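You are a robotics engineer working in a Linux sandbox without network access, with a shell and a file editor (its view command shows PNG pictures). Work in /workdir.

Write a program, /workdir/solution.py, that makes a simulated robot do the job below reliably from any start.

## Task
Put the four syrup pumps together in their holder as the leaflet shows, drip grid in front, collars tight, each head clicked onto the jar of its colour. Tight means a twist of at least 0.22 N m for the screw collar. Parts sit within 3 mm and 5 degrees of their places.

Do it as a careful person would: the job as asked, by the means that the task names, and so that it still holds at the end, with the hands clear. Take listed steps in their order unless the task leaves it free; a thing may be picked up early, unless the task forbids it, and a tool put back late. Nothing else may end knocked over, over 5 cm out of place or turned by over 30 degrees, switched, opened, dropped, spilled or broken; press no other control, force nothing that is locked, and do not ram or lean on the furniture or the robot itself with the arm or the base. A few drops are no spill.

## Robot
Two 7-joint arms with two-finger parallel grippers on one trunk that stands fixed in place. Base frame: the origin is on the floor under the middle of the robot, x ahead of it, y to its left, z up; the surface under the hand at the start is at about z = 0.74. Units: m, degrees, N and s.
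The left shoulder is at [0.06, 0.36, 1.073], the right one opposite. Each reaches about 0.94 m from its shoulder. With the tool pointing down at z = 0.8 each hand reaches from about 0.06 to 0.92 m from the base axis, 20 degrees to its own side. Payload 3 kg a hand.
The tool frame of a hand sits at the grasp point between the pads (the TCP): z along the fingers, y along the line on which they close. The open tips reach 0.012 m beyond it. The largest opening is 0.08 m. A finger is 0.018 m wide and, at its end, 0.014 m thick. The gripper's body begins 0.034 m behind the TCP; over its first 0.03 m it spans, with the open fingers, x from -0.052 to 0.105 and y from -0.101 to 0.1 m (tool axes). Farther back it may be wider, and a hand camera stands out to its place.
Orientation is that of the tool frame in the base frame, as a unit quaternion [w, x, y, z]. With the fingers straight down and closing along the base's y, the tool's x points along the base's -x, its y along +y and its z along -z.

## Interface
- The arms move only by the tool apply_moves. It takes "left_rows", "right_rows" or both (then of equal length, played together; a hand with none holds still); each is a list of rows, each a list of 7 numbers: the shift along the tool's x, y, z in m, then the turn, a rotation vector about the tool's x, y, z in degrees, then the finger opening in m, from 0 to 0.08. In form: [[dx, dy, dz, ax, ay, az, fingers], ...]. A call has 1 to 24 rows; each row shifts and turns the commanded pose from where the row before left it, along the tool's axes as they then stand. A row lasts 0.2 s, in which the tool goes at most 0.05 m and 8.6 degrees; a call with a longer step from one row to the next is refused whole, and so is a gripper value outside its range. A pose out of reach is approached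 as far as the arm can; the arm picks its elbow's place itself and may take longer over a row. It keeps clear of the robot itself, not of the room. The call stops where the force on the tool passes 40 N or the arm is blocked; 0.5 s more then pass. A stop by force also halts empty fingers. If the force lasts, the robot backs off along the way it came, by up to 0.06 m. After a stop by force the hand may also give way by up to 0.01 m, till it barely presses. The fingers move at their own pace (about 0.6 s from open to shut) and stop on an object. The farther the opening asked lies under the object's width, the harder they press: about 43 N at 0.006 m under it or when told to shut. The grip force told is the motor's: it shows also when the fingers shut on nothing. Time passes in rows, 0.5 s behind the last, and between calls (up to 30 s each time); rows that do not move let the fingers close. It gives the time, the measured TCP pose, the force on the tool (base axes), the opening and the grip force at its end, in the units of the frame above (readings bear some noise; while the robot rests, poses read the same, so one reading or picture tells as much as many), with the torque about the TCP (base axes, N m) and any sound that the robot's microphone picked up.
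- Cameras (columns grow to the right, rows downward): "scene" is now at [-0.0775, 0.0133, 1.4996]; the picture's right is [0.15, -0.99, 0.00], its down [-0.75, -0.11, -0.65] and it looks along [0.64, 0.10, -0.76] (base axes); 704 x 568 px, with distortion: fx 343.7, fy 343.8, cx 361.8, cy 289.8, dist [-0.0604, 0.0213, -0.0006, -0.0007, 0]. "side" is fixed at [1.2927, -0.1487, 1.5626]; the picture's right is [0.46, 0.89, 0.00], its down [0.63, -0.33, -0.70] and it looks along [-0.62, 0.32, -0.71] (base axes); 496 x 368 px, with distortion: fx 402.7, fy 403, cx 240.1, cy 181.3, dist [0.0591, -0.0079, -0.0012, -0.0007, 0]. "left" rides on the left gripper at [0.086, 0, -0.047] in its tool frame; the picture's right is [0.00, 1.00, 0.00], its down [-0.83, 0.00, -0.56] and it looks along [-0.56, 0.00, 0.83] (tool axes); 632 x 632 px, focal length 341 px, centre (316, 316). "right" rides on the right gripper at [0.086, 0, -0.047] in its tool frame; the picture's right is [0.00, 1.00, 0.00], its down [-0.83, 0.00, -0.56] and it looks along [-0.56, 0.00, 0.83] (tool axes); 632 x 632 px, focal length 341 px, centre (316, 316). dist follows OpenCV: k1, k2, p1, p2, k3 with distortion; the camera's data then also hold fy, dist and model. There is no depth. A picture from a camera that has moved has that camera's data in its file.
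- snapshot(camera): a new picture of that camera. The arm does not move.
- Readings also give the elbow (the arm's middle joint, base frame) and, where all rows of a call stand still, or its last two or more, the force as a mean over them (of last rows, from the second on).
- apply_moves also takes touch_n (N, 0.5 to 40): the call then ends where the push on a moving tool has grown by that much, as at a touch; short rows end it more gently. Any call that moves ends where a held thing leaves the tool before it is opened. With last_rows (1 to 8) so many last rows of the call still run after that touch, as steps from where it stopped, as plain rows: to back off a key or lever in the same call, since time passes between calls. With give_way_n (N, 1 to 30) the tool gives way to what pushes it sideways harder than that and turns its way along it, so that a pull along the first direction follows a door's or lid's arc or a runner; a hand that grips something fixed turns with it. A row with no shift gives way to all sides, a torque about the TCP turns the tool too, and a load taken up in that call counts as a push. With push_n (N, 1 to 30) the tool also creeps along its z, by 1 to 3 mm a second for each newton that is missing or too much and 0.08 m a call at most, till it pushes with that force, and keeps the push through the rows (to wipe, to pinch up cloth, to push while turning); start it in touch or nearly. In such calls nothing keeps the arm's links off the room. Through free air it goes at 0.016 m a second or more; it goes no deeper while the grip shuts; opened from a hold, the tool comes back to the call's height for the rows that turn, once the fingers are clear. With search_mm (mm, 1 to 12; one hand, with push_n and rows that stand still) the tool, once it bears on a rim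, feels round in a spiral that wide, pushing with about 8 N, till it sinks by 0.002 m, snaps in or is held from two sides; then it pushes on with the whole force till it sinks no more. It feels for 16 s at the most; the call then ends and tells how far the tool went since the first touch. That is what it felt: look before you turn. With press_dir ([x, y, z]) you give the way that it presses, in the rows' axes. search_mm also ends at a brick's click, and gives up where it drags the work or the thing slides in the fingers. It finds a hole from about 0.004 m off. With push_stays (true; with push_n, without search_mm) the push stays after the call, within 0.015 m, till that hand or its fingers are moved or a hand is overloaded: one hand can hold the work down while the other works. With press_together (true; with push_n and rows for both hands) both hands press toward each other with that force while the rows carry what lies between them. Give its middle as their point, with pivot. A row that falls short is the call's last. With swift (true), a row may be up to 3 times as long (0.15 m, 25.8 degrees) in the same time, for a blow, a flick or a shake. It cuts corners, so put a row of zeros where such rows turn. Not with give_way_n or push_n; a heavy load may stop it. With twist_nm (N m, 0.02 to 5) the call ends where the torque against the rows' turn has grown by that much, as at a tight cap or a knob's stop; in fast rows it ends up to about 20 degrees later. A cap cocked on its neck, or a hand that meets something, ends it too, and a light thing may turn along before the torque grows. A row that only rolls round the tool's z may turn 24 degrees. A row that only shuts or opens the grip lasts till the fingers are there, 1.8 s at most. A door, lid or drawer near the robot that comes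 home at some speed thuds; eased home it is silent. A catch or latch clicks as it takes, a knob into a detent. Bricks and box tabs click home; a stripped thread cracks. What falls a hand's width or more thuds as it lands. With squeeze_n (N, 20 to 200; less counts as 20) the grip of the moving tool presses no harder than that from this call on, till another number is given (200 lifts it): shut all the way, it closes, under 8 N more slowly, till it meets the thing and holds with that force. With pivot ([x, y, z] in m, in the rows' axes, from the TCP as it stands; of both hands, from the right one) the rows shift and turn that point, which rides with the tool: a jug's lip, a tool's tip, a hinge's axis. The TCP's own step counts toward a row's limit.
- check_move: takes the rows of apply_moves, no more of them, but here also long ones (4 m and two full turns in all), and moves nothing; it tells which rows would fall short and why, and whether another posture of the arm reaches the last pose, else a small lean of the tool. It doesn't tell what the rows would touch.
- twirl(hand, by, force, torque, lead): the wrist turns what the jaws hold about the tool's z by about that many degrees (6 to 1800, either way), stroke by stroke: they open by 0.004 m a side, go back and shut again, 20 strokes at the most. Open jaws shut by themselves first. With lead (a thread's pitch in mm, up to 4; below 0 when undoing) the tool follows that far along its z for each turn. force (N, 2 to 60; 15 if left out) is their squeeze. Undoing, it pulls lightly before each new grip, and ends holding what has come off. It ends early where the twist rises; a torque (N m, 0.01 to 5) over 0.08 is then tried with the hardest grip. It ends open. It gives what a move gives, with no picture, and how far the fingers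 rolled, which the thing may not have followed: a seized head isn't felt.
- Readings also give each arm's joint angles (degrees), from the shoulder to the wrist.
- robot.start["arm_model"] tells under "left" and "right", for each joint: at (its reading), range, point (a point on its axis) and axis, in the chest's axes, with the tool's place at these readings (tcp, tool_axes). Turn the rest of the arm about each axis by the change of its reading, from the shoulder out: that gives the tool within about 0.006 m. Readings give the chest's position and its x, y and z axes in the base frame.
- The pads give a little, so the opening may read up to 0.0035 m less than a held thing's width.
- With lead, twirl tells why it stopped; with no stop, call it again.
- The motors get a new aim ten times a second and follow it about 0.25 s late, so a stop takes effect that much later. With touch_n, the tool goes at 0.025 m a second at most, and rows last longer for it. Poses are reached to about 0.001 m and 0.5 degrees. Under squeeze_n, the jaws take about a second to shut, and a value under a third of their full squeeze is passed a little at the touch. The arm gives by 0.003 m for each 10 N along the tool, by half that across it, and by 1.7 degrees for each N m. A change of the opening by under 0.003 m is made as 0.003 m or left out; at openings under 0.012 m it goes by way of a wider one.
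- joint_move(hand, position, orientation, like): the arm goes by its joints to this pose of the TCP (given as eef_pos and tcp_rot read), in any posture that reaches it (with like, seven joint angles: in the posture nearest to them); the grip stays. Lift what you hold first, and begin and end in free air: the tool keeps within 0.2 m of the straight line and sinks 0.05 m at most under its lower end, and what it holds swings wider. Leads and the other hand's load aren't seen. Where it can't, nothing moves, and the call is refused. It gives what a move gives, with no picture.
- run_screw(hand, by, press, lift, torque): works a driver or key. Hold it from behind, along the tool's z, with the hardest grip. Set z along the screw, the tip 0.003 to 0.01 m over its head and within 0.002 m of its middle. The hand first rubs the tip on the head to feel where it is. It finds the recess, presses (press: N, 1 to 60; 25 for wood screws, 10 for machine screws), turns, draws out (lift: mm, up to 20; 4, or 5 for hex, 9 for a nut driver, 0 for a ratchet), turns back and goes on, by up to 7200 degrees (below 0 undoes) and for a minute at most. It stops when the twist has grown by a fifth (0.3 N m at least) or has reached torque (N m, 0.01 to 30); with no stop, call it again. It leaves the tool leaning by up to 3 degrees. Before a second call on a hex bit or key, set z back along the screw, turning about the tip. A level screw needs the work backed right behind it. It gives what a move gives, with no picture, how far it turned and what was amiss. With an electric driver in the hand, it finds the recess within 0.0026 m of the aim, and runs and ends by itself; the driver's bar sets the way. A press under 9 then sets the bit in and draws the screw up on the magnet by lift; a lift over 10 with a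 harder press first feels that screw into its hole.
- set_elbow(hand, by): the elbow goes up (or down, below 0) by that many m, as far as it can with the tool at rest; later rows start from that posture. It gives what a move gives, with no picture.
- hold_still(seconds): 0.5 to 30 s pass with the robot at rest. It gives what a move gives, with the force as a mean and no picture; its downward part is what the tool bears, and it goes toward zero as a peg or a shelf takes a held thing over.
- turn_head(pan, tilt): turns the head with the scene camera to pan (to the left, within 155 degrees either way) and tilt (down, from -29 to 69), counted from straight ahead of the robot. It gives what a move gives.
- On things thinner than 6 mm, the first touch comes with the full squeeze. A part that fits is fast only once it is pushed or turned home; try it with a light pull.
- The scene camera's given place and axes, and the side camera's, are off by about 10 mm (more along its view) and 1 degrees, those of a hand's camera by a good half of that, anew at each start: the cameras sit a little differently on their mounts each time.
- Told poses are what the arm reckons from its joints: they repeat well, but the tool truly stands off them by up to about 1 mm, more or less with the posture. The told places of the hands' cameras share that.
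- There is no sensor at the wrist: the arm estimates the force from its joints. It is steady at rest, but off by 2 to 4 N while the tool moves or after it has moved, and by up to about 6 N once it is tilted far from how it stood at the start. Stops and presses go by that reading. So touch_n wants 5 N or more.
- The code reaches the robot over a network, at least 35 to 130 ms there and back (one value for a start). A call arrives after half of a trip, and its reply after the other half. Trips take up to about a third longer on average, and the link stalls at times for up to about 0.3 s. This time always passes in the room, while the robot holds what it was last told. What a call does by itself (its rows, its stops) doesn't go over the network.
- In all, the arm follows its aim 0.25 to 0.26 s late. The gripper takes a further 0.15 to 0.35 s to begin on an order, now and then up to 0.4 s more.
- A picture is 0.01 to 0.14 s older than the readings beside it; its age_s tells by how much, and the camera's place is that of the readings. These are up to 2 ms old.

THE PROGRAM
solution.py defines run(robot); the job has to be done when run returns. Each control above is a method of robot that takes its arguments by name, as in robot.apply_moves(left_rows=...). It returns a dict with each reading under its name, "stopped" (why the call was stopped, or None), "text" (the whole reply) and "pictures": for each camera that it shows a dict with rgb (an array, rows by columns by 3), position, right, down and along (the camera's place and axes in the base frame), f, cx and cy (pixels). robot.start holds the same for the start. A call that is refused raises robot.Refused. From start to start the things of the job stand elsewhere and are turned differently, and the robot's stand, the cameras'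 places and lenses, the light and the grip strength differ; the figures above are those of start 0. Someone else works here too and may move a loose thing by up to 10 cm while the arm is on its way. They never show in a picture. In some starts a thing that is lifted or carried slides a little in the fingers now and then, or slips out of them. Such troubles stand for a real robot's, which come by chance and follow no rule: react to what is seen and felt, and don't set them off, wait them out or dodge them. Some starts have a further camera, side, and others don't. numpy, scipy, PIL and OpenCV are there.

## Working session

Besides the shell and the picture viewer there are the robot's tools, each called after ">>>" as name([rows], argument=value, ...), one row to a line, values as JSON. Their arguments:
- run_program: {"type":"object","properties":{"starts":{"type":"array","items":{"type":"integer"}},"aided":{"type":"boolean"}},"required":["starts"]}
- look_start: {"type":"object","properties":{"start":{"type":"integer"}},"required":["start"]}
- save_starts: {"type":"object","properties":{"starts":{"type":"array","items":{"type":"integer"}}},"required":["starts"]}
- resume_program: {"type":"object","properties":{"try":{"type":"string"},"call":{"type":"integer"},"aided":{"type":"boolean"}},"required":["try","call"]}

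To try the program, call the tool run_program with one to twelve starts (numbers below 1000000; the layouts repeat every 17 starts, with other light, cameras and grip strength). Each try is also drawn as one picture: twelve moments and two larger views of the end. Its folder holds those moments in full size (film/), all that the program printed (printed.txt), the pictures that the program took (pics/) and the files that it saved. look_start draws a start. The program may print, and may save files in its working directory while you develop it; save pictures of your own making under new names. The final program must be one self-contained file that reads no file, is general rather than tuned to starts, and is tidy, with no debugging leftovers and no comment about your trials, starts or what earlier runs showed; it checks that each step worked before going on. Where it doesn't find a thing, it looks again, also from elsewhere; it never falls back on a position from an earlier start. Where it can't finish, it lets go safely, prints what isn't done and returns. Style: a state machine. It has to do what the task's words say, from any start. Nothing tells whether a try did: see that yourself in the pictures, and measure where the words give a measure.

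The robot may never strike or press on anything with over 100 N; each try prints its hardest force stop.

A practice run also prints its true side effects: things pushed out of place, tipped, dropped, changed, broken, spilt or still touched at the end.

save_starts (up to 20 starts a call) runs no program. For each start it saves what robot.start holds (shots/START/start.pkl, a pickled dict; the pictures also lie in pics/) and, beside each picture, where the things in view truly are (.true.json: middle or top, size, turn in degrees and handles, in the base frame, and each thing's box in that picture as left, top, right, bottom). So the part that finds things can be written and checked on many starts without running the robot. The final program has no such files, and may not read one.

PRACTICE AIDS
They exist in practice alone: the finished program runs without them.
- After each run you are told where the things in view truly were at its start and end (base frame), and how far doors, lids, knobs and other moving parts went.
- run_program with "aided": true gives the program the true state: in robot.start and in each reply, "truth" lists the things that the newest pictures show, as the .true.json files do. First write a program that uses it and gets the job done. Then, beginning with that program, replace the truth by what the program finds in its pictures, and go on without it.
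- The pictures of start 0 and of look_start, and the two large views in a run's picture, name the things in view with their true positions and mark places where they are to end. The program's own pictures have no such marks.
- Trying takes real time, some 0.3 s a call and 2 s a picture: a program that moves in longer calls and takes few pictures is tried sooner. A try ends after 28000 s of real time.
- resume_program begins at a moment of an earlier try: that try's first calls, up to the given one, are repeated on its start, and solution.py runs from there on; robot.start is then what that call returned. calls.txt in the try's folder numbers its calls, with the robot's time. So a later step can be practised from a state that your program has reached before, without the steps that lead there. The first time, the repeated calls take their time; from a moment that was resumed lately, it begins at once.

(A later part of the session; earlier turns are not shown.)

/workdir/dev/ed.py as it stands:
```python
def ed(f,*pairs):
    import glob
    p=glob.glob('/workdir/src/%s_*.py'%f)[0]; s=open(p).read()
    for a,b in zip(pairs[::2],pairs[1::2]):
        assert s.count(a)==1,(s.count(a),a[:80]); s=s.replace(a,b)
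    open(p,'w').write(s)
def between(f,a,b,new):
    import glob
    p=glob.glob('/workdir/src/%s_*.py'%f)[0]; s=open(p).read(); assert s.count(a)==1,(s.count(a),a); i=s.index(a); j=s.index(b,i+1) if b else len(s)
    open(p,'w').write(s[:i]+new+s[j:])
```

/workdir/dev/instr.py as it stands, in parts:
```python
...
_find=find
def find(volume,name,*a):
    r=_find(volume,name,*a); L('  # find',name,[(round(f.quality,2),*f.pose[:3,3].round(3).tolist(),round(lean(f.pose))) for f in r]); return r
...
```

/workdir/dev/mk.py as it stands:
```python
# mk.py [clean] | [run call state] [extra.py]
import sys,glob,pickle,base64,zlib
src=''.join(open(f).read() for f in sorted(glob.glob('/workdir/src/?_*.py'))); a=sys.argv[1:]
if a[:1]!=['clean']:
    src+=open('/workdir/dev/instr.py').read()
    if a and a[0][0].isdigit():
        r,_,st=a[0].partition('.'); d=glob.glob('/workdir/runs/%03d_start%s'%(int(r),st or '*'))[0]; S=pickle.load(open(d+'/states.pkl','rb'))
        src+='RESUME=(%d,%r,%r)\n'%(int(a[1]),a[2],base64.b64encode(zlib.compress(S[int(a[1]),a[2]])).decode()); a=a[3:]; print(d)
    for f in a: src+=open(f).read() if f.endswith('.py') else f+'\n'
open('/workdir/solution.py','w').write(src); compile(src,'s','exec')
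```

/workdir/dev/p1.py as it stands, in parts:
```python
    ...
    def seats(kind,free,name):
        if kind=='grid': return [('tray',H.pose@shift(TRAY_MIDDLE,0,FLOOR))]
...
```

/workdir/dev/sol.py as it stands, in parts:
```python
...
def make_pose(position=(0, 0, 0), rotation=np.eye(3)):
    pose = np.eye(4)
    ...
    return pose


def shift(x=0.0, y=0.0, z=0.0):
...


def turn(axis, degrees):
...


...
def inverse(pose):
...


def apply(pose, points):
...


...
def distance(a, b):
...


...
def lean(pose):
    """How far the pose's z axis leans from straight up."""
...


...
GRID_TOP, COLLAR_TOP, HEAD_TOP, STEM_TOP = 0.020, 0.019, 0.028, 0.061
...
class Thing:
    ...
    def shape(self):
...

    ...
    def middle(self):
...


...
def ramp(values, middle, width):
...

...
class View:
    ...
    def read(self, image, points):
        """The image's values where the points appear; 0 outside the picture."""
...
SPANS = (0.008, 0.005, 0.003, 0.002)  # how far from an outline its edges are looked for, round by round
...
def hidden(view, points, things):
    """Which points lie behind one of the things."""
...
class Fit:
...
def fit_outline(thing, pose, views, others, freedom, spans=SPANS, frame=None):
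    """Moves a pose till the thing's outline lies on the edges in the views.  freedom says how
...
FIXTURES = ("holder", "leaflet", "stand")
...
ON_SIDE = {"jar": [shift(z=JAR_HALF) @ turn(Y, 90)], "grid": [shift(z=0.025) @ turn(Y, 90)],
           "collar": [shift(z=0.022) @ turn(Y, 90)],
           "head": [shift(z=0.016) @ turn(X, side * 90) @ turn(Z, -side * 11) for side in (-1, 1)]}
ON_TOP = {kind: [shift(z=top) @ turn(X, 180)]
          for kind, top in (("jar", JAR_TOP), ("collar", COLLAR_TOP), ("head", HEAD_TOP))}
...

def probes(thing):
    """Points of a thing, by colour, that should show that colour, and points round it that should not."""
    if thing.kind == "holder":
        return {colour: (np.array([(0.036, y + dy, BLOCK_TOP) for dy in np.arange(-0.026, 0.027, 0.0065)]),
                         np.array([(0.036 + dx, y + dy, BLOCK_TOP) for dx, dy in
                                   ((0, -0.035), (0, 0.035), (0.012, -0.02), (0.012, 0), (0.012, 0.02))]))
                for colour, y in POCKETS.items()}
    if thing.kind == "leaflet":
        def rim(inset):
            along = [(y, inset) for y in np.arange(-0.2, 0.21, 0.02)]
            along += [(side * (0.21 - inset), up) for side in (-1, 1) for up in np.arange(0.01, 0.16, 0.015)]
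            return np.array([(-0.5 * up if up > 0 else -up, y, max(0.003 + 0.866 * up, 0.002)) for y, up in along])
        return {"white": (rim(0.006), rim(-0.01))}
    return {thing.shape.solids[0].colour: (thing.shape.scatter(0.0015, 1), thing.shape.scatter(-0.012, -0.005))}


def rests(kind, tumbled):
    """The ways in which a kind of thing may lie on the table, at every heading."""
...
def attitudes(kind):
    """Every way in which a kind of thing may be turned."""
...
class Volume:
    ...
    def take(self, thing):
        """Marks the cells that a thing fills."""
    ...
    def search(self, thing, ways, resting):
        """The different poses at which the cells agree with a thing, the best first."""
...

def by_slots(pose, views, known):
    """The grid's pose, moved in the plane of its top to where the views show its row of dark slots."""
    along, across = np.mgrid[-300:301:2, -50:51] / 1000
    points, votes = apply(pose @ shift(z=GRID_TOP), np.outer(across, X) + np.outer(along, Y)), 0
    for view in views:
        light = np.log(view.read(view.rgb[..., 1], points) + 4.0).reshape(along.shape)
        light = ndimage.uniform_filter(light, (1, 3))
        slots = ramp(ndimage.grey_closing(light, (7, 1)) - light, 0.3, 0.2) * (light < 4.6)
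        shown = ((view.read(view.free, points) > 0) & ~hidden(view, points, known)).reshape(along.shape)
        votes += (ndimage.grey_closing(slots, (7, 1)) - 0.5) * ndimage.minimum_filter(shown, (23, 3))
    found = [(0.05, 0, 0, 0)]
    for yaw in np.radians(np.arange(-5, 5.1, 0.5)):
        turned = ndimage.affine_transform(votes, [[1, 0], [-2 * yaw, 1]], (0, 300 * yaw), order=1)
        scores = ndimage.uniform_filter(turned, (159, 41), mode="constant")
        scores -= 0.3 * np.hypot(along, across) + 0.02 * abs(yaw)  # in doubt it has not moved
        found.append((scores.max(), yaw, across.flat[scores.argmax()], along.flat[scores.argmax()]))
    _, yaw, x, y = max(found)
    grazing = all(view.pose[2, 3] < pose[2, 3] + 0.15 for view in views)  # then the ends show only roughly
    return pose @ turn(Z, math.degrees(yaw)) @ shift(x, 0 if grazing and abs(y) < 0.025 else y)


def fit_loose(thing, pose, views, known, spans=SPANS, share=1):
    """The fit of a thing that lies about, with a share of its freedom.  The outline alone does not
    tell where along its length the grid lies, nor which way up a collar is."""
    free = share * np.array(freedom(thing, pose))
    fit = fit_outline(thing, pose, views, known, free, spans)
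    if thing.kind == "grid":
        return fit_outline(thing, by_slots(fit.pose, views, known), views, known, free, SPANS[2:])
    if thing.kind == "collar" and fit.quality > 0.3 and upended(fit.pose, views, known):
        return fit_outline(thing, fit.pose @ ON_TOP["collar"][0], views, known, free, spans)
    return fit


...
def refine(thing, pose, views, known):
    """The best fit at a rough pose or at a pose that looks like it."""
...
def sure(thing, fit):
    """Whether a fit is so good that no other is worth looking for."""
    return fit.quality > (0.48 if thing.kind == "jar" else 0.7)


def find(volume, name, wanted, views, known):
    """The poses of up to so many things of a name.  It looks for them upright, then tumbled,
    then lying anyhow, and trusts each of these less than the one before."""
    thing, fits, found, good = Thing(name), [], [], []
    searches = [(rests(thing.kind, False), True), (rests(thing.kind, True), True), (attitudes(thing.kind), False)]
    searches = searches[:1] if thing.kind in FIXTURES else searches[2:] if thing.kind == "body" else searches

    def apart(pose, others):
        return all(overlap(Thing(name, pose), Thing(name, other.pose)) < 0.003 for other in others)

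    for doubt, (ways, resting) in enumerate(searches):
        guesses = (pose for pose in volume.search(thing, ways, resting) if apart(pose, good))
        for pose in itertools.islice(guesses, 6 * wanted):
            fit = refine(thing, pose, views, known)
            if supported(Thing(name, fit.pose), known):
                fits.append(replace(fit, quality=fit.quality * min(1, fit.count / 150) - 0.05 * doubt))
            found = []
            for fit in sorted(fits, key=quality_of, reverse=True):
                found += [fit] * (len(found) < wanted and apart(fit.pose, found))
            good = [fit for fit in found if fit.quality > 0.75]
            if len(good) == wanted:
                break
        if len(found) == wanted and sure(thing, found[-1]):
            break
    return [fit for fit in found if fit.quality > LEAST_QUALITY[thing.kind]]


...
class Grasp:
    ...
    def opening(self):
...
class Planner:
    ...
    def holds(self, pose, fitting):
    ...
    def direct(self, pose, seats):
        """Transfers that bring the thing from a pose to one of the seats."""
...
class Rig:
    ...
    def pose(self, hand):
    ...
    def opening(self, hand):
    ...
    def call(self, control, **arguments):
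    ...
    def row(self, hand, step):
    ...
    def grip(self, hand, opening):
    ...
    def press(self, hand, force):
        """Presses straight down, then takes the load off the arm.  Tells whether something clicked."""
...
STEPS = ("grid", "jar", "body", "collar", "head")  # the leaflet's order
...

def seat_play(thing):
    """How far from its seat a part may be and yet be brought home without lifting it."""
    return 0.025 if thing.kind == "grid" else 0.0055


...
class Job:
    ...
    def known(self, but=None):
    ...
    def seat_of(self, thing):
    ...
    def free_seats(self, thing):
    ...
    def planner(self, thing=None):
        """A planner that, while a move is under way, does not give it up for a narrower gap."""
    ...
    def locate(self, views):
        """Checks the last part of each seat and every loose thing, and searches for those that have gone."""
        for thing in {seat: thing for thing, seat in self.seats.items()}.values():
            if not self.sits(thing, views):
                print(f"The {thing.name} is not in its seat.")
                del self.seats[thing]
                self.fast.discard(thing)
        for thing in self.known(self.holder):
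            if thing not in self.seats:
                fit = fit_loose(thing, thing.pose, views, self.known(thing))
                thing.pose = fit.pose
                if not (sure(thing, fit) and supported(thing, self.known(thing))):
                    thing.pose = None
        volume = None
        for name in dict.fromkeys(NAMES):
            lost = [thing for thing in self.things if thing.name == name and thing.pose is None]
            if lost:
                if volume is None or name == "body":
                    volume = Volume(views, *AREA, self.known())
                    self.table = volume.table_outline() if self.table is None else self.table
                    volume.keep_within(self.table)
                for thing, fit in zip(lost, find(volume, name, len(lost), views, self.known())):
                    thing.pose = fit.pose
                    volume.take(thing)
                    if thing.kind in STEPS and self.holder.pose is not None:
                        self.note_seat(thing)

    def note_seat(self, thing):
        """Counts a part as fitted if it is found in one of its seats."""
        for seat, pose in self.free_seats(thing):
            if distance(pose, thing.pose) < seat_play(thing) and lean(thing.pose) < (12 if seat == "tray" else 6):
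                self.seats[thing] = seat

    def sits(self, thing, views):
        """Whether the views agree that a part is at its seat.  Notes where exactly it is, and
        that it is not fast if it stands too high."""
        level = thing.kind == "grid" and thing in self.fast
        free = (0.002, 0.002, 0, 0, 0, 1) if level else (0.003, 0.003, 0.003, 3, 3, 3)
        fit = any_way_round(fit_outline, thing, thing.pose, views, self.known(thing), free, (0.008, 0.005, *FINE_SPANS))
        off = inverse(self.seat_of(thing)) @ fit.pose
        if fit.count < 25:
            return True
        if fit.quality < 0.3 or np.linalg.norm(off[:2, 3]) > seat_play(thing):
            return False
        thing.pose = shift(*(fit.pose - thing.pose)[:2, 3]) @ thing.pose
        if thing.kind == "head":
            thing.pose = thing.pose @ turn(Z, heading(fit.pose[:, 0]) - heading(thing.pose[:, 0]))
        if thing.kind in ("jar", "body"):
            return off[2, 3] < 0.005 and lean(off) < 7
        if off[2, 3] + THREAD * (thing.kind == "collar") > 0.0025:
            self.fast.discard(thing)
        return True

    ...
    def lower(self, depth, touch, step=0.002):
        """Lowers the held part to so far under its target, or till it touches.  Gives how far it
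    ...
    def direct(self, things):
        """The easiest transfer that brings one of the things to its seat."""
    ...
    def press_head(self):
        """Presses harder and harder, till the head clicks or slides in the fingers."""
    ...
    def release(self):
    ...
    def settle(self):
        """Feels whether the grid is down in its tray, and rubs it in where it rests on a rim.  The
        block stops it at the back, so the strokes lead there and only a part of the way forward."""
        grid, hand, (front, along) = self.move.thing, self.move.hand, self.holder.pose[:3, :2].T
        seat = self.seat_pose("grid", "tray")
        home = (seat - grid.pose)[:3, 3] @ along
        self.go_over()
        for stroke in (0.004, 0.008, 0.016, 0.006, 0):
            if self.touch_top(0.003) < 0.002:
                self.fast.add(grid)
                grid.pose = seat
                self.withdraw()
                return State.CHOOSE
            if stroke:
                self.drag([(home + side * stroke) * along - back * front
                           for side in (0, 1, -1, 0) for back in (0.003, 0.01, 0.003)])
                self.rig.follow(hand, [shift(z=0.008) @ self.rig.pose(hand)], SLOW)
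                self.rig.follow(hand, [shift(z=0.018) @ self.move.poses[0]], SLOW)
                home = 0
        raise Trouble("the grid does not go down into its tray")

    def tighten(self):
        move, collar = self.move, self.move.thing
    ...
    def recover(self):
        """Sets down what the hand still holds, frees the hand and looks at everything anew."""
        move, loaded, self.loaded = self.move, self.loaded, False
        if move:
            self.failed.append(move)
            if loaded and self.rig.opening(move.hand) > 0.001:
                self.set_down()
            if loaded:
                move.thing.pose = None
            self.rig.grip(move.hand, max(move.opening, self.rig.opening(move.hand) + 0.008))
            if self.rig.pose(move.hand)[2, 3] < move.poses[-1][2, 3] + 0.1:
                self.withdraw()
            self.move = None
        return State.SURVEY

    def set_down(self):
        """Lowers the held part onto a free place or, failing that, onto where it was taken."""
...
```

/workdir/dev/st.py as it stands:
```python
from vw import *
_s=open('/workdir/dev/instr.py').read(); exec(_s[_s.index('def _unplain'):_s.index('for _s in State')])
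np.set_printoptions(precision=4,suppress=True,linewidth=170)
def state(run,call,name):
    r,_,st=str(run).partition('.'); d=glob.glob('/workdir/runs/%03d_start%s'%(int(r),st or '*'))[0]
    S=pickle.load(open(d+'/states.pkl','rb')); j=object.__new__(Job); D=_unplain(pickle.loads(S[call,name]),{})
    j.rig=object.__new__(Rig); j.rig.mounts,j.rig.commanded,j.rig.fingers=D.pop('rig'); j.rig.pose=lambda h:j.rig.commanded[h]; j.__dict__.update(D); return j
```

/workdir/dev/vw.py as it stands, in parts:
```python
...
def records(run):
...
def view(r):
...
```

View /tmp/a.png

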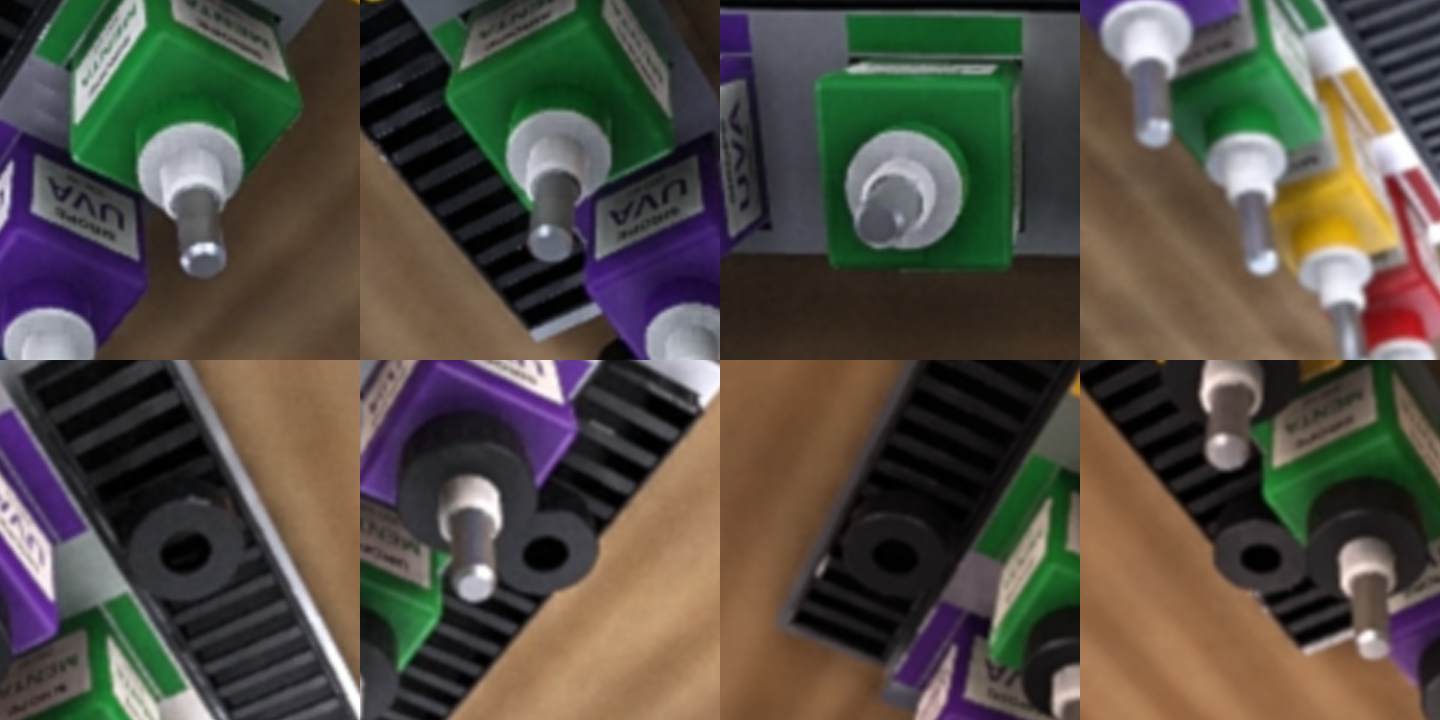

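```bash
cd /workdir/dev; cat > k1.py <<'E'
from st import *
j=state('42.58',695,'SURVEY'); V=[view(r) for r in records('42.58') if 696<=r['call']<=734]; K=j.known(); print(len(V))
g=next(k for k in K if k.kind=='grid'); t=Thing('collar')
t0=time.time(); f=refine(t,make_pose((0.585,-0.035,0.764)),V,K); print(f.quality,f.count,f.pose[:3,3],lean(f.pose),time.time()-t0, apply(inverse(g.pose),f.pose[:3,3]))
t0=time.time()
for x in (-0.008,0.008):
  print([round(fit_outline(t,g.pose@shift(x,y,GRID_TOP),V,K,(0.01,0.01,0,0,0,0),SPANS[:2]).quality,2) for y in np.arange(-0.16,0.161,0.016)])
print(time.time()-t0)
t.pose=f.pose; c=next(k for k in j.things if k.kind=='collar' and k.pose is None); c.pose=f.pose; j.move=None
P=j.planner(c); print(len(P.holds(c.pose,True)), j.direct([c]) is not None)
j=state('42.56',440,'SURVEY'); V=[view(r) for r in records('42.56') if 441<=r['call']<=482]; K=j.known()
for t in j.things:
    if t.kind in('body','collar','head') and t not in j.seats: print(t.name,t.pose is None,[(s,round(fit_loose(t,p,V,K).quality,2)) for s,p in j.free_seats(t)])
E
python k1.py
```

```text
Traceback (most recent call last):
  File "/workdir/dev/k1.py", line 2, in <module>
    j=state('42.58',695,'SURVEY'); V=[view(r) for r in records('42.58') if 696<=r['call']<=734]; K=j.known(); print(len(V))
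  File "/workdir/dev/st.py", line 6, in state
    S=pickle.load(open(d+'/states.pkl','rb')); j=object.__new__(Job); D=_unplain(pickle.loads(S[call,name]),{})
                                                                                              ~^^^^^^^^^^^
KeyError: (695, 'SURVEY')
```

```bash
cd /workdir/dev; sed -i "s/'SURVEY'/'survey'/" k1.py; python k1.py
```

```text
18
0.6639074485906765 1514 [ 0.5851 -0.0366  0.7637] 3.778836807173059 0.4289703369140625 [-0.001   0.086   0.0197]
[0.26, 0.3, 0.31, 0.32, 0.35, 0.33, 0.35, 0.35, 0.36, 0.37, 0.37, 0.37, 0.37, 0.35, 0.31, 0.32, 0.38, 0.35, 0.36, 0.3, 0.26]
[0.22, 0.26, 0.29, 0.28, 0.29, 0.3, 0.27, 0.29, 0.29, 0.34, 0.32, 0.32, 0.31, 0.28, 0.24, 0.26, 0.32, 0.28, 0.29, 0.26, 0.2]
2.959786891937256
98 True
red head False [('red', 0.04)]
yellow head False [('yellow', 0.08)]
green head False [('green', 0.07)]
purple head False [('purple', 0.02)]
collar False [('red', 0.18), ('yellow', 0.15), ('green', 0.12), ('purple', 0.16)]
collar False [('red', 0.18), ('yellow', 0.15), ('green', 0.12), ('purple', 0.16)]
collar False [('red', 0.18), ('yellow', 0.15), ('green', 0.12), ('purple', 0.16)]
collar False [('red', 0.18), ('yellow', 0.15), ('green', 0.12), ('purple', 0.16)]
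body True [('green', 0.92)]
```

```bash
cd /workdir/dev; python - <<'E'
from ed import *
between('d','def by_slots(','    found = [(0.05','''def slot_votes(pose, views, known):
    """For places in the plane of the grid's top, how many more views do show dark slots there than do not."""
    points, votes = apply(pose @ shift(z=GRID_TOP), np.outer(ACROSS, X) + np.outer(ALONG, Y)), 0
    for view in views:
        light = np.log(view.read(view.rgb[..., 1], points) + 4.0).reshape(ALONG.shape)
        light = ndimage.uniform_filter(light, (1, 3))
        slots = ramp(ndimage.grey_closing(light, (7, 1)) - light, 0.3, 0.2) * (light < 4.6)
        shown = ((view.read(view.free, points) > 0) & ~hidden(view, points, known)).reshape(ALONG.shape)
        votes += (2 * ndimage.grey_closing(slots, (7, 1)) - 1) * ndimage.minimum_filter(shown, (23, 3))
    return votes


def by_slots(pose, views, known):
    """The grid's pose, moved in the plane of its top to where the views show its row of slots."""
    votes = slot_votes(pose, views, known)
''')
ed('d','[(0.05, 0, 0, 0)]','[(0.1, 0, 0, 0)]',
'scores -= 0.3 * np.hypot(along, across) + 0.02 * abs(yaw)','scores -= 0.6 * np.hypot(ALONG, ACROSS) + 0.04 * abs(yaw)',
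'across.flat[scores.argmax()], along.flat[scores.argmax()]','ACROSS.flat[scores.argmax()], ALONG.flat[scores.argmax()]',
'''

def probes(''','''ALONG, ACROSS = np.mgrid[-300:301:2, -50:51] / 1000  # where the grid's slots are looked for


def probes(''',
'def fit_loose(','''def on_grid(thing, views, known):
    """The likeliest pose of a black thing on the black grid: about where it covers the slots."""
    for grid in (other for other in known if other.kind == "grid"):
        votes = ndimage.uniform_filter(slot_votes(grid.pose, views, [other for other in known if other is not grid]), 20)
        covered = ALONG.flat[np.where((abs(ALONG) < 0.14) & (ACROSS == 0), votes, np.inf).argmin()]
        ways = [turn(Z, yaw) @ way for way in ON_SIDE[thing.kind] for yaw in range(0, 360, 30)]
        poses = [grid.pose @ shift(x, covered + y, GRID_TOP) @ shift(*-apply(way, thing.shape.middle)[:2]) @ way
                 for way in (np.eye(4), *ON_TOP[thing.kind], *ways)
                 for x in np.arange(-0.016, 0.017, 0.004) for y in (-0.004, 0, 0.004)]
        yield max((fit_outline(thing, pose, views, known, (0.003, 0.003, 0, 0, 0, 0), SPANS[2:3]) for pose in poses),
                  key=quality_of).pose


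def fit_loose(''')
between('d','def find(','    def apart(','''def find(volume, name, wanted, views, known, seats):
    """The poses of up to so many things of a name.  It looks for them upright, then tumbled, then
    lying anyhow, with more doubt each time, and at last in their seats and on the grid."""
    thing, fits, found, good = Thing(name), [], [], []
    upright, tumbled = (volume.search(thing, rests(thing.kind, over), True) for over in (False, True))
    anyhow = volume.search(thing, attitudes(thing.kind), False)
    searches = [(0, anyhow)] if thing.kind == "body" else [(0, upright), (0.05, tumbled), (0.1, anyhow)]
    searches += [(0, seats), (0, on_grid(thing, views, known) if thing.kind == "collar" else ())]

''')
ed('d','''    for doubt, (ways, resting) in enumerate(searches):
        guesses = (pose for pose in volume.search(thing, ways, resting) if apart(pose, good))
        for pose in itertools.islice(guesses, 6 * wanted):''','''    for doubt, guesses in searches[:1] if thing.kind in FIXTURES else searches:
        for pose in itertools.islice((pose for pose in guesses if apart(pose, good)), 6 * wanted):''',
'- 0.05 * doubt))','- doubt))')
ed('g','''                for thing, fit in zip(lost, find(volume, name, len(lost), views, self.known())):
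                    thing.pose = fit.pose
                    volume.take(thing)
                    if thing.kind in STEPS and self.holder.pose is not None:
                        self.note_seat(thing)

    def note_seat(self, thing):
        """Counts a part as fitted if it is found in one of its seats."""
        for seat, pose in self.free_seats(thing):
            if distance(pose, thing.pose) < seat_play(thing) and lean(thing.pose) < (12 if seat == "tray" else 6):
''','''                seats = self.free_seats(lost[0]) if name not in FIXTURES and self.holder.pose is not None else []
                fits = find(volume, name, len(lost), views, self.known(), [pose for _, pose in seats])
                for thing, fit in zip(lost, fits):
                    thing.pose = fit.pose
                    volume.take(thing)
                    self.note_seat(thing, seats)

    def note_seat(self, thing, seats):
        """Counts a part as fitted if it is found in one of the seats."""
        for seat, pose in seats:
            if within_play(thing, inverse(pose) @ thing.pose) and lean(thing.pose) < (12 if seat == "tray" else 6):
''',
'''def seat_play(thing):
    """How far from its seat a part may be and yet be brought home without lifting it."""
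    return 0.025 if thing.kind == "grid" else 0.0055
''','''def within_play(thing, off):
    """Whether a part that is so far off its seat can be brought home without lifting it."""
    play = {"grid": (0.025, 0.06, 0.03), "collar": (0.0055, 0.0055, 0.02), "head": (0.0055, 0.0055, 0.03)}
    return np.linalg.norm(off[:3, 3] / play.get(thing.kind, 0.0055)) < 1
''',
'if fit.quality < 0.3 or np.linalg.norm(off[:2, 3]) > seat_play(thing):','if fit.quality < 0.3 or not within_play(thing, off):',
'return off[2, 3] < 0.005 and lean(off) < 7','return lean(off) < 7',
'''                home = 0
        raise Trouble''','''                home = 0
        del self.seats[grid]
        grid.pose = None
        raise Trouble''',
'''            if loaded and self.rig.opening(move.hand) > 0.001:
                self.set_down()
            if loaded:
''','''            if loaded:
                self.rig.grip(move.hand, 0)
                if self.rig.opening(move.hand) > 0.001:
                    self.set_down()
''')
E
grep -n "find" instr.py; cat > k2.py <<'E'
from st import *
for run,a,b in [(s.split(',')[0],*map(int,s.split(',')[1:])) for s in sys.argv[1:]]:
    j=state(run,a,'survey'); V=[view(r) for r in records(run) if a<r['call']<=b]; lost=[t for t in j.things if t.pose is None]; t0=time.time()
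    if 'G' in os.environ:
        g=next(t for t in j.things if t.kind=='grid'); g.pose=None; del j.seats[g]; lost=[g]
    _f=sol.find
    def find(vol,name,*a):
        r=_f(vol,name,*a); print('  find',name,[round(f.quality,2) for f in r]); return r
    sol.find=find; j.locate(V); sol.find=_f
    print(run,[(t.name,None if t.pose is None else (t.middle.round(3),round(lean(t.pose))),j.seats.get(t),t in j.seats and (inverse(j.seat_of(t))@t.pose)[:3,3]) for t in lost],round(time.time()-t0))
E
python k2.py 42.58,695,734 42.56,440,482; G=1 python k2.py 42.57,205,244 42.65,177,215
```

```text
44:_find=find
45:def find(volume,name,*a):
46:    r=_find(volume,name,*a); L('  # find',name,[(round(f.quality,2),*f.pose[:3,3].round(3).tolist(),round(lean(f.pose))) for f in r]); return r
  find collar [0.67]
42.58 [('collar', (array([ 0.585, -0.036,  0.773]), 4), None, False)] 21
  find body [0.92]
42.56 [('body', (array([0.656, 0.105, 0.825]), 0), 'green', array([ 0.0006, -0.0001, -0.0005]))] 11
  find grid [0.69]
  find collar [0.87]
42.57 [('grid', (array([0.583, 0.046, 0.759]), 2), 'tray', array([0.0008, 0.0528, 0.0053]))] 105
  find grid [0.74]
  find collar [0.93]
  find body [0.79]
42.65 [('grid', (array([0.718, 0.038, 0.759]), 2), None, False)] 73
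```

```bash
cd /workdir/dev; python - <<'E'
from ed import *
between('g','    def press_head(','    def release(','''    def press_head(self):
        """Presses only so deep that the fingers cannot slide down past the head's rim."""
        self.lower(0.005, 26, 0.001)
        if self.rig.ease_off(self.move.hand):
            self.clicked.add(self.move.thing)
        return True

''')
between('f','    def press(','        clicked = self.told','''    def press(self, hand, force):
        """Presses straight down for a moment."""
        down = (-self.pose(hand)[2, :3]).tolist()
        self.call("apply_moves", **{f"{hand}_rows": [self.row(hand, np.eye(4))] * 10}, push_n=force, press_dir=down)
        self.ease_off(hand)

    def ease_off(self, hand):
        """Takes the load off an arm that has pressed down.  Tells whether something has clicked."""
''')
E
awk 'length>120{print FILENAME": "FNR}' ../src/*.py; sed -i "s/    print('  grid',.*/    print('  grid',[(inverse(a.pose)@u.pose)[:3,3]*1e3 for a in ref for u in j.things if a.name==u.name=='grid' and u.pose is not None])/" t14.py; python t14.py 42.44 39.44 39.47 39.50 42.46 42.65; grep -n "find grid" ../runs/042_start44/log.txt | head -4
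```

```text
../src/d_search.py: 198
  grid []
42.44 104s diff [('grid', array([0.755, 0.149, 0.75 ]))] minq {'jar': 0.7, 'head': 0.88, 'collar': 0.84, 'body': 0.75, 'grid': 0.61} (765, 'yellow head')
  grid [array([-3.3999,  0.2406,  0.    ])]
39.44 102s diff [('grid', array([0.755, 0.149, 0.75 ]))] minq {'jar': 0.72, 'head': 0.84, 'collar': 0.82, 'body': 0.75, 'grid': 0.59} (761, 'yellow head')
  grid [array([ 0.0091, -0.0076,  0.    ])]
39.47 23s diff [] minq {'jar': 0.56, 'head': 0.89, 'collar': 0.92, 'body': 0.8, 'grid': 0.83} (896, 'yellow head')
  grid [array([ 0.0067, -0.0086,  0.    ])]
39.50 29s diff [] minq {'jar': 0.65, 'head': 0.89, 'collar': 0.87, 'body': 0.79, 'grid': 0.8} (902, 'body')
  grid [array([ 0.0379, -0.0412,  0.    ])]
42.46 43s diff [] minq {'jar': 0.61, 'head': 0.75, 'collar': 0.84, 'body': 0.76, 'grid': 0.75} (689, 'yellow head')
  grid [array([ 0.0206, -0.0035,  0.    ])]
42.65 26s diff [] minq {'jar': 0.75, 'head': 0.74, 'collar': 0.89, 'body': 0.75, 'grid': 0.77} (814, 'leaflet')
9:37   # find grid []
16:74   # find grid []
17:111   # find grid []
52:175   # find grid []
```

```bash
cd /workdir/dev; python - <<'E'
from ed import *
ed('d','fit.quality > (0.48 if thing.kind == "jar" else 0.7)','fit.quality > {"jar": 0.48, "grid": 0.55}.get(thing.kind, 0.7)',
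'''        votes = ndimage.uniform_filter(slot_votes(grid.pose, views, [other for other in known if other is not grid]), 20)
''','''        votes = ndimage.uniform_filter(slot_votes(grid.pose, views, known), 20)
''')
E
python k2.py 42.58,695,734; python unused.py; python mk.py; python smoke.py | tail -3
```

```text
  find collar [0.67]
42.58 [('collar', (array([ 0.585, -0.036,  0.773]), 4), None, False)] 21
unused: []
undefined: set()
smoke ok
37   plan PICK right body [ 0.838 -0.002  0.778] lean22 c2.1 [ 6. -0. -6.] skew0 None c2.6 cpu2
```

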